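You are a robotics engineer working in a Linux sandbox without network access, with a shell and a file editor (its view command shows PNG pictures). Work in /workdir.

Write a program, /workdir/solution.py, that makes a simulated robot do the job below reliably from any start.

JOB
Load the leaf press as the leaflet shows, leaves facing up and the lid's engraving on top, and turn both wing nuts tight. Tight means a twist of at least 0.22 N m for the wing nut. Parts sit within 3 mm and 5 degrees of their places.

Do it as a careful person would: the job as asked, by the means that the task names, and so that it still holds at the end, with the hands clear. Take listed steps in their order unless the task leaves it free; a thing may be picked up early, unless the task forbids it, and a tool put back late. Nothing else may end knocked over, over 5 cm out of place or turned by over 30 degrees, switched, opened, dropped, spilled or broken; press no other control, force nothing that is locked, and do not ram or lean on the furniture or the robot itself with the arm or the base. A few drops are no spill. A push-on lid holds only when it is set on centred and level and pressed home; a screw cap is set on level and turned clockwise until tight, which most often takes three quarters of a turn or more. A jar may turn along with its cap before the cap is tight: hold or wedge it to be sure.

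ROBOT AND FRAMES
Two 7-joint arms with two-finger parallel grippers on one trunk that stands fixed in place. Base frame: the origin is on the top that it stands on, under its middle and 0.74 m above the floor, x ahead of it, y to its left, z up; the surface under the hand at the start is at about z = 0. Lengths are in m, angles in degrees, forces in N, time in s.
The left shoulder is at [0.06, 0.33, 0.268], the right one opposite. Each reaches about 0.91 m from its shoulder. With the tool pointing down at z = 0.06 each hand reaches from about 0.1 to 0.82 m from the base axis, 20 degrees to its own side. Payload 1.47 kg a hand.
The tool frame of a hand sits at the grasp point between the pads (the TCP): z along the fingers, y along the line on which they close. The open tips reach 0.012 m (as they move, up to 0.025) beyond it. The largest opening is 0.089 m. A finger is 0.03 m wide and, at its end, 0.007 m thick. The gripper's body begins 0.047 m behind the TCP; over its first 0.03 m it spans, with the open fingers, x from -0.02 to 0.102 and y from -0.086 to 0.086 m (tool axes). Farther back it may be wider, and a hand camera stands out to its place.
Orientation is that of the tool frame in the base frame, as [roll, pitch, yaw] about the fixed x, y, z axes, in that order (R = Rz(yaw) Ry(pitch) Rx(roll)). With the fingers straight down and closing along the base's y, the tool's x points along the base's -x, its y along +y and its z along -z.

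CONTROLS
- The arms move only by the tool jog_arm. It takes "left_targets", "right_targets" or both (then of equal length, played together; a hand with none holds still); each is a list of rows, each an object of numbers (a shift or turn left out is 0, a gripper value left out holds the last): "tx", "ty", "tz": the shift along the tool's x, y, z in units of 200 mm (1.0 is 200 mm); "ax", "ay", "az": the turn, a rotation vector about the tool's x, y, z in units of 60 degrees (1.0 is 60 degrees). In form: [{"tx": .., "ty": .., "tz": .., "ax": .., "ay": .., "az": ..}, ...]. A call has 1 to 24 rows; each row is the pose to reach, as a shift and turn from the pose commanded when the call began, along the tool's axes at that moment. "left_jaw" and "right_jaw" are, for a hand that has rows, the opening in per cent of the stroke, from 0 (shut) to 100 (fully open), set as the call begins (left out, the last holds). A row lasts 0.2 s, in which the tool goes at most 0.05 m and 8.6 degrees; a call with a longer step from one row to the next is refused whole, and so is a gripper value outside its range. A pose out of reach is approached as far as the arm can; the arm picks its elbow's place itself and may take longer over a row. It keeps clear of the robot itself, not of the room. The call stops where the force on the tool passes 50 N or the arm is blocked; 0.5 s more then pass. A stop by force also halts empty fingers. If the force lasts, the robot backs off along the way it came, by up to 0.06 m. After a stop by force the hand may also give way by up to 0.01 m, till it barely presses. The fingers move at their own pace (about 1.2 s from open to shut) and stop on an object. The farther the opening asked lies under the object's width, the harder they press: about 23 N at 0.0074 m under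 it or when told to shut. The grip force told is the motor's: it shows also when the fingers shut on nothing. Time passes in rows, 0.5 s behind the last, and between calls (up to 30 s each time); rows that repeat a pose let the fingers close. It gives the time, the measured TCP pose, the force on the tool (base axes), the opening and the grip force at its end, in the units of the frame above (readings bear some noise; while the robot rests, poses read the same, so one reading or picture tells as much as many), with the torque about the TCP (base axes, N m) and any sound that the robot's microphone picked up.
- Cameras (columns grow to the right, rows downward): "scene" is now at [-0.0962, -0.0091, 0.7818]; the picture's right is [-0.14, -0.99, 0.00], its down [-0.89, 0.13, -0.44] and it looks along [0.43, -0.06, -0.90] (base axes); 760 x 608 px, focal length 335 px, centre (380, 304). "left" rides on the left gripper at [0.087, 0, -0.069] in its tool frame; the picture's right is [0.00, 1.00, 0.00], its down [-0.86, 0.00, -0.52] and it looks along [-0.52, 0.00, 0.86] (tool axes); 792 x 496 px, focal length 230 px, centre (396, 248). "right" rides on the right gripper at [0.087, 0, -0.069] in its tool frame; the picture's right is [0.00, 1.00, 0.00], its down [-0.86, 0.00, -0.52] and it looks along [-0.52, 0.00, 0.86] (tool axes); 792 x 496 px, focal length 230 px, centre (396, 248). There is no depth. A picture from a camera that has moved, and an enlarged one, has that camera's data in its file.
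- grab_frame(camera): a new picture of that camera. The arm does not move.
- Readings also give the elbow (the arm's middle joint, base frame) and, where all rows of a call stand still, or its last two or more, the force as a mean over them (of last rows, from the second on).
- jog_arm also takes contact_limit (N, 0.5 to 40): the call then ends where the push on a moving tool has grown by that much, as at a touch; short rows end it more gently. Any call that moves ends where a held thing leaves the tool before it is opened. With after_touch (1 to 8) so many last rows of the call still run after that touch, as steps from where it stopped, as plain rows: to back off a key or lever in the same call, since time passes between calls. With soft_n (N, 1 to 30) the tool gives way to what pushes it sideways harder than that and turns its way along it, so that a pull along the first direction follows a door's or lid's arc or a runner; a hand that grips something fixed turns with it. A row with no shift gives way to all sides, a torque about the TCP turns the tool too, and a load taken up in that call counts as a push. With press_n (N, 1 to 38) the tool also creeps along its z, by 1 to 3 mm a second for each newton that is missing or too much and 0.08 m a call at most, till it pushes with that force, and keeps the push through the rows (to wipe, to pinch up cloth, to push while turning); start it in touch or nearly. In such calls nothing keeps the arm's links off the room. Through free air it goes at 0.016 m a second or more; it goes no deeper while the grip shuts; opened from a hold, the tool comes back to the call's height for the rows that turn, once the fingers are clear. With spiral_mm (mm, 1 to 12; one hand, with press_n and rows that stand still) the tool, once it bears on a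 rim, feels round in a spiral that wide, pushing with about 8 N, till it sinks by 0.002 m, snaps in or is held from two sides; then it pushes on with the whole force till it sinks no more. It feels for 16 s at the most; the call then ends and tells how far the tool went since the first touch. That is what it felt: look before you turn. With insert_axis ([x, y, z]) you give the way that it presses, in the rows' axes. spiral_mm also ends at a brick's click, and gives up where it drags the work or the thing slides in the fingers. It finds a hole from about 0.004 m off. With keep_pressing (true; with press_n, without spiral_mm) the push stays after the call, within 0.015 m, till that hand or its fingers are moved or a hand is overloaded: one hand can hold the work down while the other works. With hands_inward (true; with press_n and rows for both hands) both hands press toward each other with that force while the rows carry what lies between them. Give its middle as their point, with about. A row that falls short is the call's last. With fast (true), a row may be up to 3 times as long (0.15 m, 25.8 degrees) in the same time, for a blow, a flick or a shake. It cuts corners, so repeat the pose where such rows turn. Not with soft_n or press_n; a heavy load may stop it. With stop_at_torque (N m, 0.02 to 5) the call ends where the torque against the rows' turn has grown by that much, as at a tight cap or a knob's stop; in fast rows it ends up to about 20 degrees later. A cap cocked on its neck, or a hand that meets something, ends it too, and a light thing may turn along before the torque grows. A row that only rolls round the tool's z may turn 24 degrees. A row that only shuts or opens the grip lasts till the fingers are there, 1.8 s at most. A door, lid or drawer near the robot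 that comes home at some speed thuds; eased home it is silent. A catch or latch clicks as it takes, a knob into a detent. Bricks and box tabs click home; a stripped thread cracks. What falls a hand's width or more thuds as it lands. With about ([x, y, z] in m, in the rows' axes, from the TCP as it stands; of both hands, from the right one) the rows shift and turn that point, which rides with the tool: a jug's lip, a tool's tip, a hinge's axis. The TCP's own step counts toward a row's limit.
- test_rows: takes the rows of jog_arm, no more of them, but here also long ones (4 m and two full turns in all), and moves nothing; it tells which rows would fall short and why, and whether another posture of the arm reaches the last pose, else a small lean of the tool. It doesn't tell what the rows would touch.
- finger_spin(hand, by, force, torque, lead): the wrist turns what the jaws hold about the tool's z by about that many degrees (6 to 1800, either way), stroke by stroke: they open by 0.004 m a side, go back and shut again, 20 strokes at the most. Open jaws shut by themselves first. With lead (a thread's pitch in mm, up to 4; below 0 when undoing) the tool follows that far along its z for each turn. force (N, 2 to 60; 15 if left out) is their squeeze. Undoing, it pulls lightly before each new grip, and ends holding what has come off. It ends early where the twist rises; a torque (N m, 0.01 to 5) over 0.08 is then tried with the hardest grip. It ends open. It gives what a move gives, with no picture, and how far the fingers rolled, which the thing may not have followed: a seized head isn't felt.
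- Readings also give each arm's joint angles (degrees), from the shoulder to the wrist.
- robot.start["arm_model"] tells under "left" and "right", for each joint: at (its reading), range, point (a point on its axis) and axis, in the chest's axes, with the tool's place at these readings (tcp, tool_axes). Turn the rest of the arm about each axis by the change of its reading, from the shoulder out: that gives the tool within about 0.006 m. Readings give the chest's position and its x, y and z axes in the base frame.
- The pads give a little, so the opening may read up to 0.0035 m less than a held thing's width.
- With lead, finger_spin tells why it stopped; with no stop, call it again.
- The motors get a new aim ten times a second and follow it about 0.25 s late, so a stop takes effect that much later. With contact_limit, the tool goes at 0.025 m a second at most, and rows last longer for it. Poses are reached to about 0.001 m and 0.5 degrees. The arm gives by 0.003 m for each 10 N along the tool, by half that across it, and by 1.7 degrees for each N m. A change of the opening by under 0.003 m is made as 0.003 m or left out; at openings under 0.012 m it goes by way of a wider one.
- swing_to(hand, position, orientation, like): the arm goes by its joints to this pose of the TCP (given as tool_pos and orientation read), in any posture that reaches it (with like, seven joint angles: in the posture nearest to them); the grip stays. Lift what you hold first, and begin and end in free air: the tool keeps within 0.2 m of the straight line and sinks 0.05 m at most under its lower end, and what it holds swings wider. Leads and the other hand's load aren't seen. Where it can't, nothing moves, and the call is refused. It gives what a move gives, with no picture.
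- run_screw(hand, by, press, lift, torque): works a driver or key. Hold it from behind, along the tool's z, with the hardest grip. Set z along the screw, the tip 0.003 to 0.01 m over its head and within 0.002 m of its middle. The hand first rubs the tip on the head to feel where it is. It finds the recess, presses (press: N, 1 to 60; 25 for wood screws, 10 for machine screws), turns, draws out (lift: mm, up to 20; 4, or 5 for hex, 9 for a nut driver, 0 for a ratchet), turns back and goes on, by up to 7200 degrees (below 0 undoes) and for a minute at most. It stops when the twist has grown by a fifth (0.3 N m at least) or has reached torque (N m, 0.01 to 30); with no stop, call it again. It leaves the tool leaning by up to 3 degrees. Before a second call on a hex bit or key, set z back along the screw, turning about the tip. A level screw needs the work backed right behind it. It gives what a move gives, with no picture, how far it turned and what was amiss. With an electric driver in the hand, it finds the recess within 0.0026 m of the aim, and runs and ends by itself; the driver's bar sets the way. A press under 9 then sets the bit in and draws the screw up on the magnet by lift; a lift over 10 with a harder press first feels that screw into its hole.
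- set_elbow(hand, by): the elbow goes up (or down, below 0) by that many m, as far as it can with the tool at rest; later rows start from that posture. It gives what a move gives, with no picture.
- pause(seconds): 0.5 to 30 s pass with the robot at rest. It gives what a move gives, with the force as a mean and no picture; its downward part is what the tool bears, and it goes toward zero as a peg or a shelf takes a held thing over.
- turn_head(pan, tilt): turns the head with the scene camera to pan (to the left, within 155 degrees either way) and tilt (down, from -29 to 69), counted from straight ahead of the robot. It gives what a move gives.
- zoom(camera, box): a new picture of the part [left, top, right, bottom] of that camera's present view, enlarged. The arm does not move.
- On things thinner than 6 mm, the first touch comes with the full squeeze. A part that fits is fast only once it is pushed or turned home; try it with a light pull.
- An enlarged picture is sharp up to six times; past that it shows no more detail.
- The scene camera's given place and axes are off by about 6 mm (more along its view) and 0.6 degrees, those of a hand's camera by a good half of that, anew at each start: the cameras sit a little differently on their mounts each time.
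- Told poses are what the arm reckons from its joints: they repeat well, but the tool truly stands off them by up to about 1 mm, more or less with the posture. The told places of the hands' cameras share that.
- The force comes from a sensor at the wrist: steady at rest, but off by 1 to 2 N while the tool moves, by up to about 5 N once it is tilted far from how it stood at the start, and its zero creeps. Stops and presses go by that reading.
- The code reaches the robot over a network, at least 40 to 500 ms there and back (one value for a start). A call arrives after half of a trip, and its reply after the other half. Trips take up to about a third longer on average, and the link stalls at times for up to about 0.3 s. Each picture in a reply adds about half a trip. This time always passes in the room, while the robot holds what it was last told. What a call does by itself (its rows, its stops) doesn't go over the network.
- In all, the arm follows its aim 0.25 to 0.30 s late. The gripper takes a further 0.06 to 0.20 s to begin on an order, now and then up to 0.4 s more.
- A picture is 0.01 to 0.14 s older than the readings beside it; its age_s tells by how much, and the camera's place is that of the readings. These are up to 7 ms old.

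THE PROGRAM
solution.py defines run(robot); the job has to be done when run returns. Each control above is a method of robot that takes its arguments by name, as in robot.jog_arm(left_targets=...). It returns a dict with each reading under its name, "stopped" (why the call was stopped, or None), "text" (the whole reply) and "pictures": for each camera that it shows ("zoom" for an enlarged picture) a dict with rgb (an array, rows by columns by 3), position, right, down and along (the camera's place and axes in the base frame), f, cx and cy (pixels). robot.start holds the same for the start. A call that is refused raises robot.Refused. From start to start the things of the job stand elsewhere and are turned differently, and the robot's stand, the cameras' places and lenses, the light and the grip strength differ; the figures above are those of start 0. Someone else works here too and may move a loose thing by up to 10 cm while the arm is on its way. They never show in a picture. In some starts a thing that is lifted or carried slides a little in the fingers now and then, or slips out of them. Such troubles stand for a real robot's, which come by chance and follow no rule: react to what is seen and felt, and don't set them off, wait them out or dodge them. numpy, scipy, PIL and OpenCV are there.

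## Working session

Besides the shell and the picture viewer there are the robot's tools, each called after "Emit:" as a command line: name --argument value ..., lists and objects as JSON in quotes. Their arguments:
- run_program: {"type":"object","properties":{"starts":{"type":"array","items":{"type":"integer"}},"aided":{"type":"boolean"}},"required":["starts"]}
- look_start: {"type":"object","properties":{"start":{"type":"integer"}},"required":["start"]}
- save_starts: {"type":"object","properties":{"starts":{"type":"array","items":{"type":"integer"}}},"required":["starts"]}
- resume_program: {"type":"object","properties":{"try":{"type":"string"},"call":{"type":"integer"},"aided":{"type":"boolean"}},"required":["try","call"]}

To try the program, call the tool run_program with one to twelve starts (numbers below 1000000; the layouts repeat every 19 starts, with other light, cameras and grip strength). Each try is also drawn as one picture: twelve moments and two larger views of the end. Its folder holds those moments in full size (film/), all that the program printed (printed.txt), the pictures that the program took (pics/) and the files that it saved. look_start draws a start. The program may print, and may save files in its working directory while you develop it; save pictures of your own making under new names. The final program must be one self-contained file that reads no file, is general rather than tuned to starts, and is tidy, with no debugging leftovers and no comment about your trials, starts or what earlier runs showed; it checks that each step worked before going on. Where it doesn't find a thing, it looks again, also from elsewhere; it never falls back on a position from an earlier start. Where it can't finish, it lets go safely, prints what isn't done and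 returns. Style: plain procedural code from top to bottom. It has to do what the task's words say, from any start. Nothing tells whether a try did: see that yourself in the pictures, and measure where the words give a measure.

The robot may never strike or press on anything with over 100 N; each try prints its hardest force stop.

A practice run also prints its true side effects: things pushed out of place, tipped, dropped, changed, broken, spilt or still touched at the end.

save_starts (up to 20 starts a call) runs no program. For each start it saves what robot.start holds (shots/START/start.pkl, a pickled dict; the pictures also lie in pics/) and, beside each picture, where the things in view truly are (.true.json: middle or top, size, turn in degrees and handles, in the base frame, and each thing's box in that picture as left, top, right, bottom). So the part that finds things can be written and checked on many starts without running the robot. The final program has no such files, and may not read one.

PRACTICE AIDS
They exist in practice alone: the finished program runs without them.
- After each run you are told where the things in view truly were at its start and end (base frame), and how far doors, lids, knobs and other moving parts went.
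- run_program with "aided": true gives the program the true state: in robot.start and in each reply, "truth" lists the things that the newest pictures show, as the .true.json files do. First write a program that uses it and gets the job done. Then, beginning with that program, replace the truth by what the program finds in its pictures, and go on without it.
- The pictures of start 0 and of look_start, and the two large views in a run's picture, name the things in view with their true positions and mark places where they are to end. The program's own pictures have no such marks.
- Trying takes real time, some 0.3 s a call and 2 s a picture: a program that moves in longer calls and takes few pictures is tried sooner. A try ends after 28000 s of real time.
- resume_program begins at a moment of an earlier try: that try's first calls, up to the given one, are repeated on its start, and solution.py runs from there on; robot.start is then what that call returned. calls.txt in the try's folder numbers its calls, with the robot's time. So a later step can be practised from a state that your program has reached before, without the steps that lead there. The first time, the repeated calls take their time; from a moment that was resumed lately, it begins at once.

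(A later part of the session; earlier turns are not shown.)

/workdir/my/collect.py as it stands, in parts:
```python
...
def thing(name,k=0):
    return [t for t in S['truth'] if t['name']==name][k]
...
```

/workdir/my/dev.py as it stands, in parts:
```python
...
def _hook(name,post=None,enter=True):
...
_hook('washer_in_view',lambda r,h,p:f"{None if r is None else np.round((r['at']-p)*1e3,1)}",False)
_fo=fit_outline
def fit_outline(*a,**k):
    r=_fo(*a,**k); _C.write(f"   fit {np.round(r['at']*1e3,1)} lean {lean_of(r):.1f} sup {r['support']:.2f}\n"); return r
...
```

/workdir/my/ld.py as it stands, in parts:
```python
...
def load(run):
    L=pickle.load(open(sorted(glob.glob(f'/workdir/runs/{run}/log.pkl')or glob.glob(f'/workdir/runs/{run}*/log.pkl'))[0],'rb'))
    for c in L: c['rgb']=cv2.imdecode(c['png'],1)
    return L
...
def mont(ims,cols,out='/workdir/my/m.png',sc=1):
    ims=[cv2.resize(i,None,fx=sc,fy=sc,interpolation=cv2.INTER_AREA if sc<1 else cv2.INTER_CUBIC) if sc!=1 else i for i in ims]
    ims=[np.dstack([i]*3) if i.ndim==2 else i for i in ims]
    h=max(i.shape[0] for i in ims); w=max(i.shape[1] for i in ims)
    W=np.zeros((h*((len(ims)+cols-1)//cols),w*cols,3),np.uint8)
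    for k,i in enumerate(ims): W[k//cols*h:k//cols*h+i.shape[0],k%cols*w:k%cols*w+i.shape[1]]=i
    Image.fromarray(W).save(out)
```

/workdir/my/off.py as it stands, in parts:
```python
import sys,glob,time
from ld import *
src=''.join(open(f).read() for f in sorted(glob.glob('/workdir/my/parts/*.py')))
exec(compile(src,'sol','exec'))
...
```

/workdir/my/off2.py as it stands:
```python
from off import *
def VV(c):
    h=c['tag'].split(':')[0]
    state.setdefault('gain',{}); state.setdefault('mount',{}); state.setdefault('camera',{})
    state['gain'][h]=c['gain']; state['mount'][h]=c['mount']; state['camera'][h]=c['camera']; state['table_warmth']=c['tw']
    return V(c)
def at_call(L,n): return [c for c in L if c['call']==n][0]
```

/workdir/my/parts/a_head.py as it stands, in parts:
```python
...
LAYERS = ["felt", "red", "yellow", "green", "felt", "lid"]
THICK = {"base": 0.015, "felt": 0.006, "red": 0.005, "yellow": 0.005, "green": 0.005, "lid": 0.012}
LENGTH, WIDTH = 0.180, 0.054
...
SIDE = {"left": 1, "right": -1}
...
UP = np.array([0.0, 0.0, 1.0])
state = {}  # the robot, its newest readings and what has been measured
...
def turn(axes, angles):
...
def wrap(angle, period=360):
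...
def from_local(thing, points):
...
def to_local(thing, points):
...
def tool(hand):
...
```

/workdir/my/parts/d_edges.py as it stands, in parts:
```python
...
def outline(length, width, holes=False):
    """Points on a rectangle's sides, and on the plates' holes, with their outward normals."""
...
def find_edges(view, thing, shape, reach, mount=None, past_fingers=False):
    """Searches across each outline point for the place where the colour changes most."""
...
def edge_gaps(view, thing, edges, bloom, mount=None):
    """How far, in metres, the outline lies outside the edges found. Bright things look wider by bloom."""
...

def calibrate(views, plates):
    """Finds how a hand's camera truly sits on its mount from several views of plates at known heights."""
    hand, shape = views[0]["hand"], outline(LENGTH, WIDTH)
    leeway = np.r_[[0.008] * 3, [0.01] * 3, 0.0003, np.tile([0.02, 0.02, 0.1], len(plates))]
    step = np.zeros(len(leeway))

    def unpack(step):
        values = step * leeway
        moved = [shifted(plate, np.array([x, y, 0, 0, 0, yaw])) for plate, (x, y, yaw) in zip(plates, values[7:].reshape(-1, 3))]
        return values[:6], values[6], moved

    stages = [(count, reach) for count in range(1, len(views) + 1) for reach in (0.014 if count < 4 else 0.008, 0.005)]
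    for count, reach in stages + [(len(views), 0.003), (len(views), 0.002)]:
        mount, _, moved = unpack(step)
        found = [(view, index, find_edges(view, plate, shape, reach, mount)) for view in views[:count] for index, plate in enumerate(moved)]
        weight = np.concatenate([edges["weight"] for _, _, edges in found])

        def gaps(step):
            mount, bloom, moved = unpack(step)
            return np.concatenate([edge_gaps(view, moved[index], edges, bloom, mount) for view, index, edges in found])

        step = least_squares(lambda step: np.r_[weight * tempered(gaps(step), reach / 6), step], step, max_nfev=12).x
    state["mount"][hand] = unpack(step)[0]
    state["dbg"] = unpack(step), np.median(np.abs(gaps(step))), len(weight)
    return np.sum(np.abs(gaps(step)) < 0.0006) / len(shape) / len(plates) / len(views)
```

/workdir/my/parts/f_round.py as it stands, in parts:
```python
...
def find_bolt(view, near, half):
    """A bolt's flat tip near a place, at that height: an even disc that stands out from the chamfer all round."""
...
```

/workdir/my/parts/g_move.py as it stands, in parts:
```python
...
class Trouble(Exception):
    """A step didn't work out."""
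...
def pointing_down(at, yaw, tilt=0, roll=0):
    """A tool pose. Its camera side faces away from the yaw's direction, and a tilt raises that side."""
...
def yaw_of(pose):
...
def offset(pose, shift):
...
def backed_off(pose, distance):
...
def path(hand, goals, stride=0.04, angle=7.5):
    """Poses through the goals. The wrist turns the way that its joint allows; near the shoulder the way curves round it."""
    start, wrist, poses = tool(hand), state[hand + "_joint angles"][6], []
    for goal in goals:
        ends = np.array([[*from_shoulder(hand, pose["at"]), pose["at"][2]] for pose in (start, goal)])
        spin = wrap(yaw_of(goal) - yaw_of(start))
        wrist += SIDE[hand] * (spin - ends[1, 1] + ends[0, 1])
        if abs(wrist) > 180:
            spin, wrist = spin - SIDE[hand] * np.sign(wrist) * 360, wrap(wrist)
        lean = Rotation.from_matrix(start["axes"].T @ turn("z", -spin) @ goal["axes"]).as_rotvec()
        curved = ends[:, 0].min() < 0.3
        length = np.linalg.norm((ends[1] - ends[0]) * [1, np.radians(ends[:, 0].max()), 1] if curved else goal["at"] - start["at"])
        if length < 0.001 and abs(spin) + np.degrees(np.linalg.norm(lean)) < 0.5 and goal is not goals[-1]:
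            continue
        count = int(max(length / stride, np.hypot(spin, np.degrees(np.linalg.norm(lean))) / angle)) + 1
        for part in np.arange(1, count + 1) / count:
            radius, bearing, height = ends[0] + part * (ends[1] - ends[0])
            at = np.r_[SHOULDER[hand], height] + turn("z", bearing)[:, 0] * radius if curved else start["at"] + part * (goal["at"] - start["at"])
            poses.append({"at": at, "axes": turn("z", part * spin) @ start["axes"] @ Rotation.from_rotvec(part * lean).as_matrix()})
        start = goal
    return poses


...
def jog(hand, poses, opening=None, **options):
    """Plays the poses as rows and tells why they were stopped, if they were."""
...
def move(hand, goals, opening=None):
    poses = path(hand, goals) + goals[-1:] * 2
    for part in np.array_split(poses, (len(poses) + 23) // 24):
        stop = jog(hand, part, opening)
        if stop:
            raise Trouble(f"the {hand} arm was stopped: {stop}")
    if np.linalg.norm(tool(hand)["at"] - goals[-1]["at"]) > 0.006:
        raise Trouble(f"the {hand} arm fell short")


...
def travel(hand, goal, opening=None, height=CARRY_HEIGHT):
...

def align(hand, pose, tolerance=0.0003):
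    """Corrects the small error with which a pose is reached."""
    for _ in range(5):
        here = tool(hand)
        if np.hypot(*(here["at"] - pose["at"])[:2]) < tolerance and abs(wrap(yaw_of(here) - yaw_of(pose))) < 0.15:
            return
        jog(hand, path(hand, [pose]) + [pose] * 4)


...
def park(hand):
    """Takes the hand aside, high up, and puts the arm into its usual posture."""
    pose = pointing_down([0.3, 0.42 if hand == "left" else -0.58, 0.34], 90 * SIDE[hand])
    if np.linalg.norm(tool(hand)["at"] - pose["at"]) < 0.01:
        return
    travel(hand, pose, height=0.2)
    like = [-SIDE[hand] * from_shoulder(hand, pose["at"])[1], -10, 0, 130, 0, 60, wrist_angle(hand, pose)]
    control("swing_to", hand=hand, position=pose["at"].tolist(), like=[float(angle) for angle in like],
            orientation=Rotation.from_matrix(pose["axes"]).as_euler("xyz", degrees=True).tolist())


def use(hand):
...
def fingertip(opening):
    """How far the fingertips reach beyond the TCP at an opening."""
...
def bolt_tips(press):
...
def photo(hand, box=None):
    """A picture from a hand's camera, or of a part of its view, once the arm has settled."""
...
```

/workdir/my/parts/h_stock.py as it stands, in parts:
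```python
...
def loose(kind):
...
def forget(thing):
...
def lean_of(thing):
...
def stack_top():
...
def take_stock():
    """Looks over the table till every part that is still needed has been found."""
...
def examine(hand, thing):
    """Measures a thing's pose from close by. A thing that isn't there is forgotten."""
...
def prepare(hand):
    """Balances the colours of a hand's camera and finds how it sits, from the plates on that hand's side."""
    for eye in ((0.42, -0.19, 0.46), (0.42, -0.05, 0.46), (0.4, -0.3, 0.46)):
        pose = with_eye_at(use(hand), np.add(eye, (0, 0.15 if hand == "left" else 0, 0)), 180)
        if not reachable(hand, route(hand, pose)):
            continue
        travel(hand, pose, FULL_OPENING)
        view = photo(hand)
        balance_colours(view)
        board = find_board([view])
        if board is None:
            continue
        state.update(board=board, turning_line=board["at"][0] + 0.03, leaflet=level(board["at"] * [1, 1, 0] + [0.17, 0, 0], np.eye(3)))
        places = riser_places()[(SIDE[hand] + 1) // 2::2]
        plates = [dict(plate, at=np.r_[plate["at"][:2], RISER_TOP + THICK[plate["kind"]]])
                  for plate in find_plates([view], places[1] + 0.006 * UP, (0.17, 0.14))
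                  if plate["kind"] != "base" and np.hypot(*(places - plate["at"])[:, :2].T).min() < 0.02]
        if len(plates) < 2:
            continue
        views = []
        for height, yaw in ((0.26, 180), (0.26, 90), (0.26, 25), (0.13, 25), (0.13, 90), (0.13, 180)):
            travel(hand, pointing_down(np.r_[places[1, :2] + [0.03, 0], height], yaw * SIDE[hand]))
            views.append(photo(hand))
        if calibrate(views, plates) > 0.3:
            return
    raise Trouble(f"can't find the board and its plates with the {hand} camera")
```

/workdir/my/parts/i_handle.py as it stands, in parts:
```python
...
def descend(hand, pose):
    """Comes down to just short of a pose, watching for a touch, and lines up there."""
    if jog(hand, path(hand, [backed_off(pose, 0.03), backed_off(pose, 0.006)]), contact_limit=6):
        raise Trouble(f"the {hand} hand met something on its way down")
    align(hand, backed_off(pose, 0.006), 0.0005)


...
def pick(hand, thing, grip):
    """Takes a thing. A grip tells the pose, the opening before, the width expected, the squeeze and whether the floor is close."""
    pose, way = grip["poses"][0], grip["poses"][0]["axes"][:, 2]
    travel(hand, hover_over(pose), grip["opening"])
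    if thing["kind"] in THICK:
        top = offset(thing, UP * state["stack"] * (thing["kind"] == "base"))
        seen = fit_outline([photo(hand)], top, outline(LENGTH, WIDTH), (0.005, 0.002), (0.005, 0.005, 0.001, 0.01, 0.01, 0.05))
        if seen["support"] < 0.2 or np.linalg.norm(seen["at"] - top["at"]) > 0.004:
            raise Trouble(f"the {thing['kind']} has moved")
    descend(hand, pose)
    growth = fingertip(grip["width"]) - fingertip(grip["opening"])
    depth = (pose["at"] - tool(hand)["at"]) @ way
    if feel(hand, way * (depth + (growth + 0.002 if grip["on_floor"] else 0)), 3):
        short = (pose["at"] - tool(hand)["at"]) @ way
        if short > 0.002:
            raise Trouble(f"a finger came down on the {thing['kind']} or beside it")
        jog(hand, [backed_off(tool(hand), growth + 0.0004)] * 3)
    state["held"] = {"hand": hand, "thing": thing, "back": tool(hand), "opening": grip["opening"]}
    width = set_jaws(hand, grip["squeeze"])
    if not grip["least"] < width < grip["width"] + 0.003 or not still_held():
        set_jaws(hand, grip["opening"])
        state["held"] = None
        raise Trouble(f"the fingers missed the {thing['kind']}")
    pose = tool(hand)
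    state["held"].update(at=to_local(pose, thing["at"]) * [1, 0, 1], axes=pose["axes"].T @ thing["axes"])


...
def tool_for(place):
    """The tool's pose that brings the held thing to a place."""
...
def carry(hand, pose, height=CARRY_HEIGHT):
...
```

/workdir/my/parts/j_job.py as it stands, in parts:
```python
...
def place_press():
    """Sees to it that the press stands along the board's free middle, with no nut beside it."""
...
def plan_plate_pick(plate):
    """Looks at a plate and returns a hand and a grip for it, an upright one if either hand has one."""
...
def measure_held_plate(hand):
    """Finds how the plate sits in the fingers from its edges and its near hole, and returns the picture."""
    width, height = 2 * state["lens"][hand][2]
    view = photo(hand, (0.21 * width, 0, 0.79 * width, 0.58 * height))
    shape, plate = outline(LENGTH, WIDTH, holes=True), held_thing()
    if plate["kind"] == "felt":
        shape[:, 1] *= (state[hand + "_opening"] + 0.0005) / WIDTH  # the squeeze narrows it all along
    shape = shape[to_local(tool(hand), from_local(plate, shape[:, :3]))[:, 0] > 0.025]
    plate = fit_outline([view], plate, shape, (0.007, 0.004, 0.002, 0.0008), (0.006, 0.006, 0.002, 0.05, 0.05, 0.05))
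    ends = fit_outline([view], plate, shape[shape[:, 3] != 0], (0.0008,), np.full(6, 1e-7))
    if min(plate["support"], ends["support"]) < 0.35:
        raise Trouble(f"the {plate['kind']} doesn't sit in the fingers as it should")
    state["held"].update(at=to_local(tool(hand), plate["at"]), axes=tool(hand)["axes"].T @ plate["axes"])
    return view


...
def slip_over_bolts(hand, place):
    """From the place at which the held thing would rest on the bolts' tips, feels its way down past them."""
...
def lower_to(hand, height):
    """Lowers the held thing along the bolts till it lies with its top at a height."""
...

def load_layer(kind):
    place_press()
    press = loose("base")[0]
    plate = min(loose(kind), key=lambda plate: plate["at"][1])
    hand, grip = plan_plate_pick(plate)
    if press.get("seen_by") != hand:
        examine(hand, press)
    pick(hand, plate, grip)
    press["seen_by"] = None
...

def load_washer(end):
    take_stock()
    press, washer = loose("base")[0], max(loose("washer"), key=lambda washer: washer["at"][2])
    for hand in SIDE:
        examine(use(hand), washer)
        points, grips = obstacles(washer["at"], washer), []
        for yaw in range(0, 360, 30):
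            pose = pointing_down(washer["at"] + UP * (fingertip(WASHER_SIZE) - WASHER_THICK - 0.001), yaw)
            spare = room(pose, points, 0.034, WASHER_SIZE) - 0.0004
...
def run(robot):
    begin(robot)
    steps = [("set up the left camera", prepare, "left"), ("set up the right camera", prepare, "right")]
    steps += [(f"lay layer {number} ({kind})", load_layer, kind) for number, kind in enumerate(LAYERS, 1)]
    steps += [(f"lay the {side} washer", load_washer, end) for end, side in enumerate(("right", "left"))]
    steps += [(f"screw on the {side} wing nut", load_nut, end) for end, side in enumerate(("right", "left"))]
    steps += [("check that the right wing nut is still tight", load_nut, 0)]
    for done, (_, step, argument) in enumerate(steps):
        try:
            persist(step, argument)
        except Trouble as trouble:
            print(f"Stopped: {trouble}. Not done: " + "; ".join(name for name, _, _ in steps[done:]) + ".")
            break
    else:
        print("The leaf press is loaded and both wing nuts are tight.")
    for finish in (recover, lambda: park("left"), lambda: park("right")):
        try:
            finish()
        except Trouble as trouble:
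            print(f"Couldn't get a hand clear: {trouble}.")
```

```bash
cd /workdir; grep -n "^10[1-9] \|^11[0-9] \|^120 \|^25[0-3] " runs/016_start0/calls2.txt | cut -c1-260; head -5 runs/016_start0/trace.txt; cd my; cat > t8.py <<'E'
from off2 import *
L=load(sys.argv[1]); ims=[]
for n in sys.argv[2:]:
    c=at_call(L,int(n)); ims.append(c['rgb'])
mont(ims,2)
E
python t8.py 016_start0 202 212
```

```text
72:101 test right every row is in reach
73:102 136.8 jog_arm right n6 {'right_jaw': 52.275462431265} [340.5, -121.4, 130.6] [179.9, -0.1, 55.9] F[-0.1, 0.2, 0.3] T0.0 o0.0468 g0.1 J[-30, -34, 65, 147, 38, 55, -49]  
74:103 141.1 jog_arm right n3 {'contact_limit': 6} [341.9, -123.0, 39.6] [-180.0, 0.1, 55.5] F[0.0, 0.1, -0.1] T0.0 o0.0468 g0.0 J[-53, -21, 95, 151, 40, 33, -48]  
75:104 142.7 jog_arm right n5 {} [341.0, -121.7, 40.6] [179.9, 0.1, 55.5] F[-0.1, 0.6, 0.3] T0.01 o0.0468 g0.1 J[-53, -21, 95, 151, 40, 34, -48]  
76:105 144.3 jog_arm right n5 {} [340.8, -122.9, 39.6] [179.9, 0.1, 56.0] F[-0.1, 0.0, 0.0] T0.0 o0.0468 g0.1 J[-53, -21, 95, 152, 40, 33, -48]  
77:106 146.0 jog_arm right n5 {} [341.0, -121.8, 39.5] [-179.8, -0.4, 55.5] F[0.2, -0.1, 0.2] T0.01 o0.0468 g0.0 J[-53, -20, 95, 152, 40, 33, -48]  
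78:107 148.6 jog_arm right n9 {'contact_limit': 3} [341.1, -121.9, 32.3] [-179.9, -0.4, 55.5] F[-0.4, 0.4, 0.6] T0.0 o0.0468 g0.0 J[-57, -20, 100, 152, 41, 31, -49] stopped in row 9 (right hand): the force on the tool changed by as much as was asked; the comma
79:108 149.8 jog_arm right n3 {} [341.1, -121.8, 33.5] [-179.8, -0.4, 55.5] F[-0.2, 0.3, 0.2] T0.01 o0.0468 g0.1 J[-56, -20, 99, 152, 41, 32, -49]  
80:109 151.3 jog_arm right n1 {'right_jaw': 0.0} [337.6, -115.5, 38.5] [-178.5, -0.4, 56.1] F[-13.5, 8.1, 18.0] T0.04 o0.0133 g22.6 J[-54, -19, 97, 151, 40, 33, -49]  
81:110 test right every row is in reach
82:111 152.7 jog_arm right n3 {} [340.7, -121.1, 49.6] [-179.8, -0.4, 55.5] F[0.0, 0.0, -0.4] T0.01 o0.0127 g23.4 J[-48, -21, 89, 152, 39, 35, -47]  
83:112 154.3 jog_arm right n5 {} [340.3, -121.1, 130.1] [-179.8, -0.3, 55.5] F[-0.1, 0.0, 0.0] T-0.01 o0.0127 g22.8 J[-29, -33, 64, 148, 38, 54, -48]  
84:113 155.8 jog_arm right n4 {} [341.6, -121.4, 129.7] [-179.8, -0.3, 55.5] F[0.1, 0.2, 0.1] T-0.01 o0.0127 g22.5 J[-29, -32, 64, 148, 37, 54, -48]  
85:114 160.0 jog_arm right n3 {'contact_limit': 6} [341.6, -122.3, 41.5] [-179.8, -0.4, 55.5] F[-0.6, 0.0, 0.0] T0.0 o0.0127 g23.3 J[-52, -18, 94, 152, 37, 32, -46]  
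86:115 161.5 jog_arm right n15 {'contact_limit': 3} [340.5, -122.4, 38.7] [-179.7, -0.4, 55.5] F[-0.6, 0.4, 0.8] T0.01 o0.0127 g22.8 J[-53, -18, 95, 152, 37, 31, -46] stopped in row 5 (right hand): the force on the tool changed by as much as was asked; the com
87:116 162.6 jog_arm right n2 {} [340.7, -122.5, 38.8] [-179.8, -0.4, 55.5] F[-0.2, 0.1, 0.0] T0.01 o0.0127 g22.9 J[-53, -18, 95, 152, 37, 31, -46]  
88:117 164.0 jog_arm right n1 {'right_jaw': 52.275462431265} [340.7, -122.5, 38.7] [-179.8, -0.4, 55.5] F[-0.1, 0.3, 0.1] T0.01 o0.0468 g0.1 J[-53, -18, 95, 152, 37, 31, -46]  
89:118 165.2 jog_arm right n3 {} [340.9, -122.4, 68.9] [-179.8, -0.4, 55.5] F[0.2, 0.0, 0.2] T0.0 o0.0468 g0.1 J[-39, -22, 79, 151, 36, 38, -46]  
90:119 166.1 jog_arm right n1 {'right_jaw': 52.58426966292135} [340.9, -122.4, 68.9] [-179.8, -0.4, 55.5] F[0.0, 0.0, 0.1] T0.0 o0.0468 g0.0 J[-39, -22, 79, 151, 36, 38, -46]  
91:120 167.5 jog_arm right n4 {} [340.7, -123.0, 131.0] [-179.8, -0.4, 55.5] F[0.0, 0.0, 0.1] T0.0 o0.0468 g0.0 J[-28, -32, 63, 148, 36, 54, -47]  
221:250 312.3 jog_arm left n7 {'left_jaw': 76.40449438202248} [228.2, -326.8, 130.1] [179.7, 0.1, -90.5] F[-0.1, 0.5, 0.6] T0.0 o0.0681 g0.0 J[60, 52, 27, 61, -22, 72, -5]  
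222:251 313.7 pause left n0 {} [228.2, -326.8, 130.2] [179.7, 0.1, -90.5] F[0.0, 0.2, 0.6] T0.0 o0.0681 g0.0 J[60, 52, 27, 61, -22, 72, -5]  
224:253 314.9 jog_arm left n4 {} [227.9, -326.0, 188.6] [179.8, -0.2, -90.5] F[0.1, 0.5, 0.1] T0.0 o0.0681 g0.0 J[62, 50, 28, 55, -21, 80, -6]  
   0    0.0 > prepare left
  25   43.6   = calibrate q 0.81 [6.7 0.  0.5] mad 0.12
  25   43.6 > prepare right
  50   85.4   = calibrate q 0.78 [-2.5 -0.7  9. ] mad 0.13
  50   85.4 > load_layer felt
```

View /workdir/my/m.png

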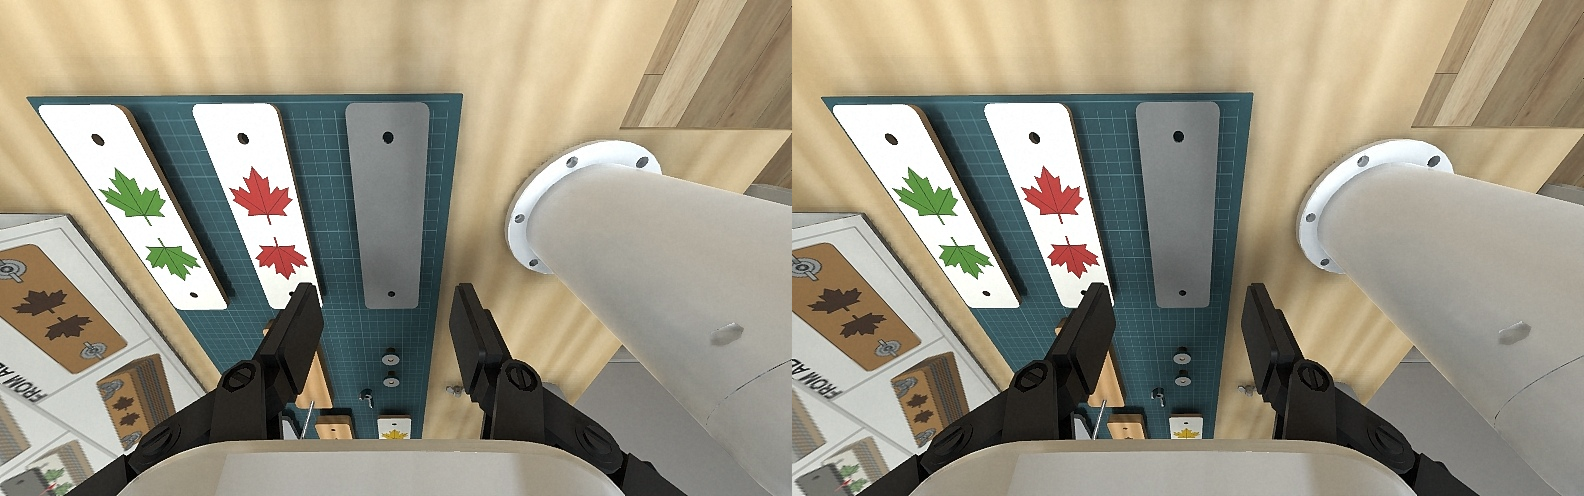

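```bash
cd /workdir/my; cat tab.py; python - <<'E'
import json,glob,numpy as np
out={}
for f in glob.glob('/workdir/shots/*/**/*.true.json',recursive=True):
    d=json.load(open(f)); d=d if isinstance(d,list) else d.get('things',d)
    for t in d:
        z=t.get('foot_top_z',[0,0])[1]
        if z>0.13 and 'leaflet' not in t['name']: out[(f.split('/')[3],t['name'])]=(t.get('centre'),t.get('size'),z)
for k,v in sorted(out.items()): print(k,v)
E
```

```text
import json,glob,pickle,sys
for s in map(int,sys.argv[1:]):
    seen={}
    for c in ['scene','left','right']:
        for t in json.load(open(f'shots/{s}/pics/000_{c}.true.json'))['things']:
            seen[(t['name'],tuple(t['centre']))]=t
    st=pickle.load(open(f'shots/{s}/start.pkl','rb'))
    print('==',s,st['left_tool_pos'],st['right_tool_pos'],st['head pan, tilt'],st['pictures']['scene']['position'], st['chest position'])
    for t in seen.values():
        if t['name'].startswith('letter'): continue
        print('  %-20s'%t['name'],t['centre'],t['yaw'],t['tilt'],t['foot_top_z'], t['size'] if s<3 else '')
```

```bash
cd /workdir/my; python - <<'E'
import json,glob,numpy as np
out={}
fs=glob.glob('/workdir/shots/*/pics/*.true.json'); print(len(fs))
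for f in fs:
    for t in json.load(open(f))['things']:
        z=t['foot_top_z'][1]
        if z>0.085 and 'leaflet' not in t['name']: out[(int(f.split('/')[3]),t['name'])]=(t['centre'],z)
for k,v in sorted(out.items()): print(k,v)
E
python - <<'E'
def sub(f,a,b):
    f='/workdir/my/'+f
    s=open(f).read(); assert s.count(a)==1,(f,a,s.count(a)); open(f,'w').write(s.replace(a,b))
G='parts/g_move.py';H='parts/h_stock.py';I='parts/i_handle.py';J='parts/j_job.py';D='parts/d_edges.py'
sub(G,'''    poses = path(hand, goals) + goals[-1:] * 2
    for part in np.array_split(poses, (len(poses) + 23) // 24):
        stop = jog(hand, part, opening)
        if stop:
            raise Trouble(f"the {hand} arm was stopped: {stop}")
    if np.linalg.norm(tool(hand)["at"] - goals[-1]["at"]) > 0.006:
        raise Trouble(f"the {hand} arm fell short")
''','''    for way in (goals, goals[-1:]):
        poses = path(hand, way) + goals[-1:] * 2
        for part in np.array_split(poses, (len(poses) + 23) // 24):
            stop = jog(hand, part, opening)
            if stop:
                raise Trouble(f"the {hand} arm was stopped: {stop}")
        if np.linalg.norm(tool(hand)["at"] - goals[-1]["at"]) < 0.004:
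            return
    raise Trouble(f"the {hand} arm fell short")
''')
sub(G,'''    pose = pointing_down([0.3, 0.42 if hand == "left" else -0.58, 0.34], 90 * SIDE[hand])''','''    pose = pointing_down([0.3, 0.42, 0.34] if hand == "left" else [0.2, -0.68, 0.34], 90 * SIDE[hand])''')
sub(G,"    travel(hand, pose, height=0.2)\n","    travel(hand, pose, height=0.15)\n")
sub(G,"def align(hand, pose, tolerance=0.0003):","def align(hand, pose, tolerance=0.00035):")
sub(G,'''< tolerance and abs(wrap(yaw_of(here) - yaw_of(pose))) < 0.15:''','''< tolerance and abs(wrap(yaw_of(here) - yaw_of(pose))) < 600 * tolerance:''')
sub(H,'''        for height, yaw in ((0.26, 180), (0.26, 90), (0.26, 25), (0.13, 25), (0.13, 90), (0.13, 180)):
            travel(hand, pointing_down(np.r_[places[1, :2] + [0.03, 0], height], yaw * SIDE[hand]))''','''        for x, y, z, yaw in ((0.03, 0, 0.26, 180), (0.05, -0.1, 0.26, 90), (0.03, 0.07, 0.26, 25),
                             (0.03, -0.02, 0.14, 25), (0.07, 0.05, 0.14, 90), (0.03, -0.08, 0.14, 180)):
            travel(hand, pointing_down(np.r_[places[1, :2] + [x, y * SIDE[hand]], z], yaw * SIDE[hand]))''')
sub(I,"align(hand, backed_off(pose, 0.006), 0.0005)","align(hand, backed_off(pose, 0.006), 0.001)")
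sub(I,'''        seen = fit_outline([photo(hand)], top, outline(LENGTH, WIDTH), (0.005, 0.002), (0.005, 0.005, 0.001, 0.01, 0.01, 0.05))
        if seen["support"] < 0.2 or np.linalg.norm(seen["at"] - top["at"]) > 0.004:
            raise Trouble(f"the {thing['kind']} has moved")
''','''        view, shape = photo(hand), outline(LENGTH, WIDTH)
        shape = shape[to_local(pose, from_local(top, shape[:, :3]))[:, 0] > 0]
        if support(view, fit_outline([view], top, shape, (0.003,), (0.002, 0.002, 0.001, 0.01, 0.01, 0.02)), shape, 0.002) < 0.3:
            raise Trouble(f"the {thing['kind']} has moved")
''')
sub(I,'''growth = fingertip(grip["width"]) - fingertip(grip["opening"])''','''growth = fingertip(max(grip["squeeze"], 0.02)) - fingertip(grip["opening"])''')
sub(I,"growth + 0.0004)] * 3)","growth + 0.0008)] * 4)")
sub(D,'''def calibrate(''','''def support(view, plate, shape, reach):
    """The share of a plate's sides or of its ends, whichever is less, at which the view has an edge."""
    edges = find_edges(view, plate, shape, reach)
    on_ends = edges["shape"][np.abs(edge_gaps(view, plate, edges, 0)) < reach / 2, 3] != 0
    return min(np.sum(on_ends) / np.sum(shape[:, 3] != 0), np.sum(~on_ends) / np.sum(shape[:, 3] == 0))


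def calibrate(''')
sub(J,'''    ends = fit_outline([view], plate, shape[shape[:, 3] != 0], (0.0008,), np.full(6, 1e-7))
    if min(plate["support"], ends["support"]) < 0.35:''','''    if support(view, plate, shape, 0.0008) < 0.35:''')
s=open('/workdir/my/'+J).read()
i=s.index('def load_layer('); j=s.index('def load_washer(')
new='''def lay_plate(kind):
    place_press()
    press = loose("base")[0]
    plate = min(loose(kind), key=lambda plate: plate["at"][1])
    hand, grip = plan_plate_pick(plate)
    if press.get("seen_by") != hand:
        examine(hand, press)
    pick(hand, plate, grip)
    press["seen_by"] = None
    tips = bolt_tips(press)
    places = [{"at": tips.mean(0) + THICK[kind] * UP, "axes": press["axes"] @ turn("z", flip)} for flip in (0, 180)]
    place = min(places, key=lambda place: abs(wrap(yaw_of(tool_for(place)) - 90 * SIDE[hand])))
    ahead = -turn("z", yaw_of(tool_for(place)))[:, 0]
    near = max(tips, key=lambda tip: tip @ ahead)
    sight = near - from_local(tool_for(place), state["camera"][hand])
    hidden = (0.008 + THICK[kind]) * max(sight @ ahead / -sight[2] + 0.3, 0)
    carry(hand, offset(tool_for(place), 0.008 * UP - (0.028 + hidden) * ahead))
    seen = find_bolt(measure_held_plate(hand), near, 0.003)
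    if seen is None:
        raise Trouble("the press isn't where it was")
    slip_over_bolts(hand, offset(place, seen - near))
    lower_to(hand, stack_top()["at"][2] + THICK[kind])
    forget(plate)
    state["needed"].remove(kind)
    state.update(top=kind, stack=state["stack"] + THICK[kind])


def check_stack():
    """Sees that the newest layer lies flat on the others, with both bolts through it."""
    take_stock()
    press = loose("base")[0]
    examine(use(min(SIDE, key=lambda hand: tool(hand)["at"][2])), press)
    if lean_of(press) > 0:
        raise Trouble(f"the {state['top']} doesn't lie flat")


def load_layer(number):
    if state["stack"] < sum(THICK[kind] for kind in LAYERS[:number]) - 0.001:
        lay_plate(LAYERS[number - 1])
    check_stack()


'''
open('/workdir/my/'+J,'w').write(s[:i]+new+s[j:])
sub(J,'load_layer, kind) for','load_layer, number) for')
sub(J,"    if lean_of(press) > 0:","    if lean_of(press) > 1:")
sub(G,'''        count = int(max(length / stride, np.hypot(spin, np.degrees(np.linalg.norm(lean))) / angle)) + 1''','''        rolls = length < 0.002 and np.linalg.norm(lean) < 0.01 and goal["axes"][2, 2] < -0.9998
        count = int(max(length / stride, np.hypot(spin, np.degrees(np.linalg.norm(lean))) / (max(angle, 18) if rolls else angle))) + 1''')
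sub('dev.py',"_fo=fit_outline\n","_hook('support',lambda r,*a:f'{r:.2f}',False)\n_fo=fit_outline\n")
E
./build.sh dev.py; cat > t9.py <<'E'
from off2 import *
L=load('016_start0'); v=VV(at_call(L,202)); pose=tool('left')
for dy in(0,0.002,0.005,0.01,0.02,-0.01,-0.03):
    top={'at':np.array([.2291,-.3256+dy,.027]),'axes':turn('z',89.9)}; shape=outline(LENGTH,WIDTH)
    shape = shape[to_local(pose, from_local(top, shape[:, :3]))[:, 0] > 0]
    f=fit_outline([v], top, shape, (0.003,), (0.002, 0.002, 0.001, 0.01, 0.01, 0.02)); print(dy,f['at'],support(v,f,shape,0.002))
L=load('015_start0')
for n,cen in((193,(0.350,-0.140,0.087)),(198,(0.349,-0.117,0.079))):
    v=VV(at_call(L,n)); plate={'at':np.array(cen)+[0.001,0.002,0.001],'axes':turn('z',90.5)}
    shape=outline(LENGTH,WIDTH,True); shape[:,1]*=(state['right_opening']+.0005)/WIDTH
    shape = shape[to_local(tool('right'), from_local(plate, shape[:, :3]))[:, 0] > 0.025]
    plate = fit_outline([v], plate, shape, (0.007, 0.004, 0.002, 0.0008), (0.006, 0.006, 0.002, 0.05, 0.05, 0.05))
    print(plate['at'],lean_of(plate),support(v,plate,shape,0.0008))
E
python t9.py
```

```text
57
1604 ../solution.py
0 [ 0.2291 -0.3259  0.0271] 1.0
0.002 [ 0.2291 -0.3259  0.0271] 1.0
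0.005 [ 0.2291 -0.3206  0.0271] 0.0
0.01 [ 0.2292 -0.3156  0.0271] 0.0
0.02 [ 0.2292 -0.3055  0.0271] 0.0
-0.01 [ 0.2291 -0.3331  0.0271] 0.0
-0.03 [ 0.2291 -0.3556  0.0271] 0.0
[ 0.3495 -0.1389  0.0874] 0.24910972991642805 0.9696969696969697
[ 0.3485 -0.1161  0.0787] 0.48965922484914787 1.0
```

Emit:
run_program --starts '[0,1,2,8,17,18]' --aided true

```text
start 0: the program ran to its end; ended at 1156 s after 813 calls; force stops 0; side effects: none; picture: runs/017_start0/film.png
truly, at the start (base frame, m): press base middle [0.406, -0.109, 0.041], turned 90.0 degrees; felt pad middle [0.421, 0.1, 0.024], turned -89.0 degrees; red leaf blotter middle [0.327, -0.325, 0.024], turned -89.0 degrees; yellow leaf blotter middle [0.225, 0.098, 0.024], turned -89.0 degrees; green leaf blotter middle [0.425, -0.324, 0.024], turned -89.0 degrees; felt pad middle [0.229, -0.326, 0.024], turned -89.0 degrees; press lid middle [0.323, 0.099, 0.027], turned -89.0 degrees; steel washer middle [0.23, -0.088, 0.02], turned -89.0 degrees; steel washer middle [0.231, -0.14, 0.02], turned -89.0 degrees; wing nut middle [0.345, -0.117, 0.016], turned -36.0 degrees; wing nut middle [0.128, -0.04, 0.007], turned 7.0 degrees; leaf press leaflet middle [0.618, -0.121, 0.133], turned -91.0 degrees; teal project board middle [0.325, -0.113, 0.011], turned -89.0 degrees; letter n block middle [0.4, 0.268, 0.021], turned -84.0 degrees; letter y block middle [0.325, 0.268, 0.021], turned -84.0 degrees; letter o block middle [0.4, 0.33, 0.021], turned -95.0 degrees
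truly, at the end (base frame, m): press base middle [0.349, -0.113, 0.041], turned 91.0 degrees; felt pad middle [0.35, -0.114, 0.048], turned -90.0 degrees; red leaf blotter middle [0.349, -0.113, 0.032], turned -89.0 degrees; yellow leaf blotter middle [0.349, -0.114, 0.037], turned -89.0 degrees; green leaf blotter middle [0.349, -0.113, 0.042], turned -89.0 degrees; felt pad middle [0.349, -0.112, 0.027], turned -89.0 degrees; press lid middle [0.349, -0.113, 0.057], turned -90.0 degrees; steel washer middle [0.348, -0.043, 0.065], turned -83.0 degrees; steel washer middle [0.349, -0.182, 0.065], turned -60.0 degrees; wing nut middle [0.35, -0.183, 0.08], turned 29.0 degrees; wing nut middle [0.128, -0.04, 0.007], turned 7.0 degrees; iron chase middle [0.335, 0.46, 0.023], turned -90.0 degrees; green leaf block middle [0.325, 0.33, 0.021], turned -84.0 degrees; locking bar middle [0.207, 0.46, 0.023], turned 0.0 degrees; thumb nut middle [0.25, 0.33, 0.017], turned 90.0 degrees; blue project board middle [0.325, 0.46, 0.005], turned -90.0 degrees
Trying again: the felt doesn't sit in the fingers as it should.
Trying again: the felt doesn't sit in the fingers as it should.
Trying again: the wing nut doesn't stand up.
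Trying again: the wing nut isn't between the fingers.
Trying again: can't see the wing nut on its bolt.
Trying again: can't see the wing nut on its bolt.
Trying again: can't see the wing nut on its bolt.
Trying again: can't see the wing nut on its bolt.
Stopped: can't see the wing nut on its bolt. Not done: screw on the right wing nut; screw on the left wing nut; check that the right wing nut is still tight.

start 1: the program ran to its end; ended at 2574 s after 1442 calls; force stops 0; side effects: none; picture: runs/017_start1/film.png
truly, at the start (base frame, m): press base middle [0.322, -0.189, 0.041], turned -90.0 degrees; felt pad middle [0.408, 0.024, 0.024], turned -90.0 degrees; red leaf blotter middle [0.313, -0.401, 0.024], turned -90.0 degrees; yellow leaf blotter middle [0.212, 0.022, 0.024], turned -90.0 degrees; green leaf blotter middle [0.411, -0.4, 0.024], turned -90.0 degrees; felt pad middle [0.215, -0.402, 0.024], turned -90.0 degrees; press lid middle [0.31, 0.023, 0.027], turned -90.0 degrees; steel washer middle [0.216, -0.164, 0.02], turned -90.0 degrees; steel washer middle [0.217, -0.216, 0.02], turned -90.0 degrees; wing nut middle [0.395, -0.166, 0.016], turned 127.0 degrees; wing nut middle [0.181, -0.278, 0.016], turned -25.0 degrees; leaf press leaflet middle [0.589, -0.23, 0.133], turned -88.0 degrees; letter n block middle [0.4, 0.168, 0.021], turned -84.0 degrees; teal project board middle [0.312, -0.189, 0.011], turned -90.0 degrees; letter y block middle [0.325, 0.168, 0.021], turned -84.0 degrees; letter o block middle [0.4, 0.23, 0.021], turned -95.0 degrees
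truly, at the end (base frame, m): press base middle [0.321, -0.189, 0.041], turned -89.0 degrees; felt pad middle [0.321, -0.189, 0.048], turned -89.0 degrees; red leaf blotter middle [0.321, -0.189, 0.032], turned 91.0 degrees; yellow leaf blotter middle [0.321, -0.189, 0.037], turned -89.0 degrees; green leaf blotter middle [0.321, -0.189, 0.042], turned 91.0 degrees; felt pad middle [0.321, -0.189, 0.027], turned 91.0 degrees; press lid middle [0.321, -0.189, 0.057], turned -89.0 degrees; steel washer middle [0.32, -0.119, 0.065], turned -58.0 degrees; steel washer middle [0.322, -0.259, 0.065], turned -90.0 degrees; wing nut middle [0.414, -0.185, 0.019], turned -62.0 degrees; wing nut middle [0.179, -0.277, 0.016], turned -25.0 degrees; letter a block middle [0.325, 0.49, 0.021], turned -90.0 degrees; iron chase middle [0.335, 0.36, 0.023], turned -90.0 degrees; thumb nut middle [0.25, 0.49, 0.017], turned 90.0 degrees; locking bar middle [0.207, 0.36, 0.023], turned 0.0 degrees; blue project board middle [0.325, 0.36, 0.005], turned -90.0 degrees
Trying again: the right arm was stopped: stopped in row 5 (right hand): the held thing left the tool; the commanded pose is now the measured one.
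Trying again: the felt doesn't sit in the fingers as it should.
Trying again: the right arm was stopped: stopped in row 5 (right hand): the held thing left the tool; the commanded pose is now the measured one.
Trying again: the felt doesn't sit in the fingers as it should.
Trying again: the left arm was stopped: stopped in row 3 (left hand): the held thing left the tool; the commanded pose is now the measured one.
Trying again: the felt doesn't sit in the fingers as it should.
Trying again: the fingers missed the felt.
Trying again: the fingers missed the lid.
Trying again: the fingers missed the nut.
Trying again: the wing nut doesn't stand up.
Trying again: the wing nut doesn't stand up.
Trying again: the fingers missed the nut.
Trying again: the nut isn't where it was.
Trying again: the wing nut doesn't stand up.
Stopped: the wing nut doesn't stand up. Not done: screw on the right wing nut; screw on the left wing nut; check that the right wing nut is still tight.

start 2: the program ran to its end; ended at 1234 s after 866 calls; force stops 0; side effects: none; picture: runs/017_start2/film.png
truly, at the start (base frame, m): press base middle [0.117, -0.138, 0.032], turned 80.0 degrees; felt pad middle [0.423, 0.137, 0.024], turned -90.0 degrees; red leaf blotter middle [0.325, -0.287, 0.024], turned -90.0 degrees; yellow leaf blotter middle [0.227, 0.137, 0.024], turned -90.0 degrees; green leaf blotter middle [0.423, -0.287, 0.024], turned -90.0 degrees; felt pad middle [0.227, -0.287, 0.024], turned -90.0 degrees; press lid middle [0.325, 0.137, 0.027], turned -90.0 degrees; steel washer middle [0.23, -0.049, 0.02], turned -90.0 degrees; steel washer middle [0.23, -0.101, 0.02], turned -90.0 degrees; wing nut middle [0.466, 0.015, 0.016], turned -177.0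 degrees; wing nut middle [0.483, -0.061, 0.008], turned 15.0 degrees; leaf press leaflet middle [0.614, -0.075, 0.133], turned -90.0 degrees; teal project board middle [0.325, -0.075, 0.011], turned -90.0 degrees; letter n block middle [0.4, 0.268, 0.021], turned -84.0 degrees; letter y block middle [0.325, 0.268, 0.021], turned -84.0 degrees; letter o block middle [0.4, 0.33, 0.021], turned -95.0 degrees
truly, at the end (base frame, m): press base middle [0.349, -0.074, 0.041], turned 90.0 degrees; felt pad middle [0.349, -0.074, 0.048], turned -90.0 degrees; red leaf blotter middle [0.349, -0.074, 0.032], turned -90.0 degrees; yellow leaf blotter middle [0.35, -0.075, 0.037], turned -90.0 degrees; green leaf blotter middle [0.35, -0.074, 0.042], turned -90.0 degrees; felt pad middle [0.349, -0.074, 0.027], turned -90.0 degrees; press lid middle [0.349, -0.074, 0.057], turned -90.0 degrees; steel washer middle [0.35, -0.004, 0.065], turned -83.0 degrees; steel washer middle [0.349, -0.144, 0.065], turned -60.0 degrees; wing nut middle [0.349, -0.144, 0.081], turned -14.0 degrees; wing nut middle [0.496, -0.048, 0.007], turned -16.0 degrees; iron chase middle [0.335, 0.46, 0.023], turned -90.0 degrees; green leaf block middle [0.325, 0.33, 0.021], turned -84.0 degrees; locking bar middle [0.207, 0.46, 0.023], turned 0.0 degrees; thumb nut middle [0.25, 0.33, 0.017], turned 90.0 degrees; blue project board middle [0.325, 0.46, 0.005], turned -90.0 degrees
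Trying again: the felt sticks on the bolts.
Trying again: the felt doesn't sit in the fingers as it should.
Trying again: the fingers missed the nut.
Trying again: the right arm was stopped: stopped in row 3 (right hand): the held thing left the tool; the commanded pose is now the measured one.
Trying again: the fingers missed the nut.
Trying again: the wing nut isn't between the fingers.
Trying again: can't see the wing nut on its bolt.
Trying again: can't see the wing nut on its bolt.
Stopped: can't see the wing nut on its bolt. Not done: screw on the right wing nut; screw on the left wing nut; check that the right wing nut is still tight.

start 8: the program ran to its end; ended at 2079 s after 1455 calls; force stops 0; side effects: none; picture: runs/017_start8/film.png
truly, at the start (base frame, m): press base middle [0.363, -0.124, 0.041], turned -98.0 degrees; felt pad middle [0.405, 0.087, 0.024], turned -86.0 degrees; red leaf blotter middle [0.336, -0.343, 0.024], turned -86.0 degrees; yellow leaf blotter middle [0.21, 0.074, 0.024], turned -86.0 degrees; green leaf blotter middle [0.434, -0.336, 0.024], turned -86.0 degrees; felt pad middle [0.238, -0.349, 0.024], turned -86.0 degrees; press lid middle [0.308, 0.08, 0.027], turned -86.0 degrees; steel washer middle [0.225, -0.112, 0.02], turned -86.0 degrees; steel washer middle [0.229, -0.164, 0.02], turned -86.0 degrees; wing nut middle [0.168, -0.214, 0.01], turned -30.0 degrees; wing nut middle [0.467, -0.165, 0.015], turned -115.0 degrees; leaf press leaflet middle [0.61, -0.067, 0.133], turned -91.0 degrees; teal project board middle [0.322, -0.131, 0.011], turned -86.0 degrees; letter n block middle [0.4, 0.268, 0.021], turned -84.0 degrees; letter y block middle [0.325, 0.268, 0.021], turned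 -84.0 degrees; letter o block middle [0.4, 0.33, 0.021], turned -95.0 degrees
truly, at the end (base frame, m): press base middle [0.344, -0.129, 0.041], turned -86.0 degrees; felt pad middle [0.344, -0.129, 0.048], turned -86.0 degrees; red leaf blotter middle [0.344, -0.129, 0.032], turned -86.0 degrees; yellow leaf blotter middle [0.344, -0.129, 0.037], turned -86.0 degrees; green leaf blotter middle [0.344, -0.129, 0.042], turned 94.0 degrees; felt pad middle [0.344, -0.129, 0.027], turned -86.0 degrees; press lid middle [0.343, -0.13, 0.057], turned -86.0 degrees; steel washer middle [0.339, -0.06, 0.065], turned -82.0 degrees; steel washer middle [0.349, -0.199, 0.065], turned -56.0 degrees; wing nut middle [0.166, -0.213, 0.007], turned -27.0 degrees; wing nut middle [0.348, -0.138, 0.068], turned 21.0 degrees; iron chase middle [0.335, 0.46, 0.023], turned -90.0 degrees; green leaf block middle [0.325, 0.33, 0.021], turned -84.0 degrees; locking bar middle [0.207, 0.46, 0.023], turned 0.0 degrees; thumb nut middle [0.25, 0.33, 0.017], turned 90.0 degrees; blue project board middle [0.325, 0.46, 0.005], turned -90.0 degrees
Trying again: the felt doesn't sit in the fingers as it should.
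Trying again: the felt doesn't sit in the fingers as it should.
Trying again: the wing nut doesn't stand up.
Trying again: the wing nut doesn't stand up.
Trying again: the wing nut doesn't stand up.
Trying again: the wing nut doesn't stand up.
Trying again: the wing nut doesn't stand up.
Trying again: the wing nut doesn't stand up.
Stopped: the wing nut doesn't stand up. Not done: screw on the right wing nut; screw on the left wing nut; check that the right wing nut is still tight.

start 17: the program ran to its end; ended at 867 s after 596 calls; force stops 0; side effects: none; picture: runs/017_start17/film.png
truly, at the start (base frame, m): press base middle [0.4, -0.261, 0.041], turned -45.0 degrees; felt pad middle [0.443, -0.07, 0.024], turned -89.0 degrees; red leaf blotter middle [0.349, -0.495, 0.024], turned -89.0 degrees; yellow leaf blotter middle [0.247, -0.072, 0.024], turned -89.0 degrees; green leaf blotter middle [0.447, -0.494, 0.024], turned -89.0 degrees; felt pad middle [0.251, -0.496, 0.024], turned -89.0 degrees; press lid middle [0.345, -0.071, 0.027], turned -89.0 degrees; steel washer middle [0.252, -0.258, 0.02], turned -89.0 degrees; steel washer middle [0.252, -0.31, 0.02], turned -89.0 degrees; wing nut middle [0.144, -0.451, 0.007], turned 143.0 degrees; wing nut middle [0.143, -0.515, 0.007], turned -31.0 degrees; letter n block middle [0.4, 0.068, 0.021], turned -84.0 degrees; leaf press leaflet middle [0.619, -0.274, 0.133], turned -91.0 degrees; letter y block middle [0.325, 0.068, 0.021], turned -84.0 degrees; letter o block middle [0.4, 0.13, 0.021], turned -95.0 degrees; teal project board middle [0.347, -0.283, 0.011], turned -89.0 degrees
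truly, at the end (base frame, m): press base middle [0.369, -0.281, 0.041], turned -90.0 degrees; felt pad middle [0.369, -0.28, 0.048], turned -90.0 degrees; red leaf blotter middle [0.369, -0.281, 0.032], turned 90.0 degrees; yellow leaf blotter middle [0.369, -0.28, 0.037], turned -90.0 degrees; green leaf blotter middle [0.369, -0.281, 0.042], turned 90.0 degrees; felt pad middle [0.368, -0.281, 0.027], turned 90.0 degrees; press lid middle [0.369, -0.281, 0.057], turned -90.0 degrees; steel washer middle [0.368, -0.282, 0.065], turned -82.0 degrees; steel washer middle [0.252, -0.31, 0.02], turned -89.0 degrees; wing nut middle [0.144, -0.451, 0.007], turned 143.0 degrees; wing nut middle [0.143, -0.515, 0.007], turned -31.0 degrees; letter a block middle [0.325, 0.39, 0.021], turned -90.0 degrees; thumb nut middle [0.25, 0.39, 0.017], turned 90.0 degrees; letter k block middle [0.4, 0.39, 0.021], turned -95.0 degrees; iron chase middle [0.335, 0.26, 0.023], turned -90.0 degrees; locking bar middle [0.207, 0.26, 0.023], turned 0.0 degrees
Trying again: the fingers missed the felt.
Trying again: the fingers missed the felt.
Trying again: the fingers missed the felt.
Trying again: the fingers missed the felt.
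Trying again: the right arm was stopped: stopped in row 2 (right hand): the held thing left the tool; the commanded pose is now the measured one.
Trying again: the fingers missed the lid.
Trying again: the left arm fell short.
Trying again: the fingers missed the washer.
Trying again: the left arm fell short.
Trying again: the left arm fell short.
Trying again: the left arm fell short.
Trying again: the left arm fell short.
Stopped: the left arm fell short. Not done: lay the right washer; lay the left washer; screw on the right wing nut; screw on the left wing nut; check that the right wing nut is still tight.

start 18: the program ran to its end; ended at 561 s after 541 calls; force stops 0; side effects: none; picture: runs/017_start18/film.png
truly, at the start (base frame, m): press base middle [0.349, -0.153, 0.041], turned 152.0 degrees; felt pad middle [0.383, 0.034, 0.024], turned -91.0 degrees; red leaf blotter middle [0.277, -0.388, 0.024], turned -91.0 degrees; yellow leaf blotter middle [0.187, 0.037, 0.024], turned -91.0 degrees; green leaf blotter middle [0.375, -0.39, 0.024], turned -91.0 degrees; felt pad middle [0.179, -0.387, 0.024], turned -91.0 degrees; press lid middle [0.285, 0.036, 0.027], turned -91.0 degrees; steel washer middle [0.187, -0.149, 0.02], turned -91.0 degrees; steel washer middle [0.186, -0.201, 0.02], turned -91.0 degrees; wing nut middle [0.309, -0.26, 0.016], turned -66.0 degrees; wing nut middle [0.109, -0.231, 0.007], turned -140.0 degrees; leaf press leaflet middle [0.561, -0.141, 0.133], turned -89.0 degrees; teal project board middle [0.281, -0.176, 0.011], turned -91.0 degrees; letter n block middle [0.35, 0.218, 0.021], turned -84.0 degrees; letter y block middle [0.275, 0.218, 0.021], turned -84.0 degrees; letter h block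 middle [0.2, 0.218, 0.021], turned -95.0 degrees
truly, at the end (base frame, m): press base middle [0.304, -0.175, 0.041], turned 88.0 degrees; felt pad middle [0.383, 0.034, 0.024], turned -91.0 degrees; red leaf blotter middle [0.277, -0.388, 0.024], turned -91.0 degrees; yellow leaf blotter middle [0.187, 0.037, 0.024], turned -91.0 degrees; green leaf blotter middle [0.375, -0.39, 0.024], turned -91.0 degrees; felt pad middle [0.179, -0.387, 0.024], turned -91.0 degrees; press lid middle [0.285, 0.036, 0.027], turned -91.0 degrees; steel washer middle [0.187, -0.149, 0.02], turned -91.0 degrees; steel washer middle [0.186, -0.201, 0.02], turned -91.0 degrees; wing nut middle [0.231, -0.258, 0.015], turned 21.0 degrees; wing nut middle [0.109, -0.231, 0.007], turned -140.0 degrees; iron chase middle [0.285, 0.41, 0.023], turned -90.0 degrees; blue project board middle [0.275, 0.41, 0.005], turned -90.0 degrees; letter a block middle [0.275, 0.54, 0.021], turned -90.0 degrees; letter k block middle [0.35, 0.54, 0.021], turned -95.0 degrees; locking bar middle [0.157, 0.41, 0.023], turned 0.0 degrees
Trying again: the felt has moved.
Trying again: the felt has moved.
Trying again: the felt has moved.
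Trying again: the felt has moved.
Trying again: the felt has moved.
Trying again: the felt has moved.
Stopped: the felt has moved. Not done: lay layer 1 (felt); lay layer 2 (red); lay layer 3 (yellow); lay layer 4 (green); lay layer 5 (felt); lay layer 6 (lid); lay the right washer; lay the left washer; screw on the right wing nut; screw on the left wing nut; check that the right wing nut is still tight.
```

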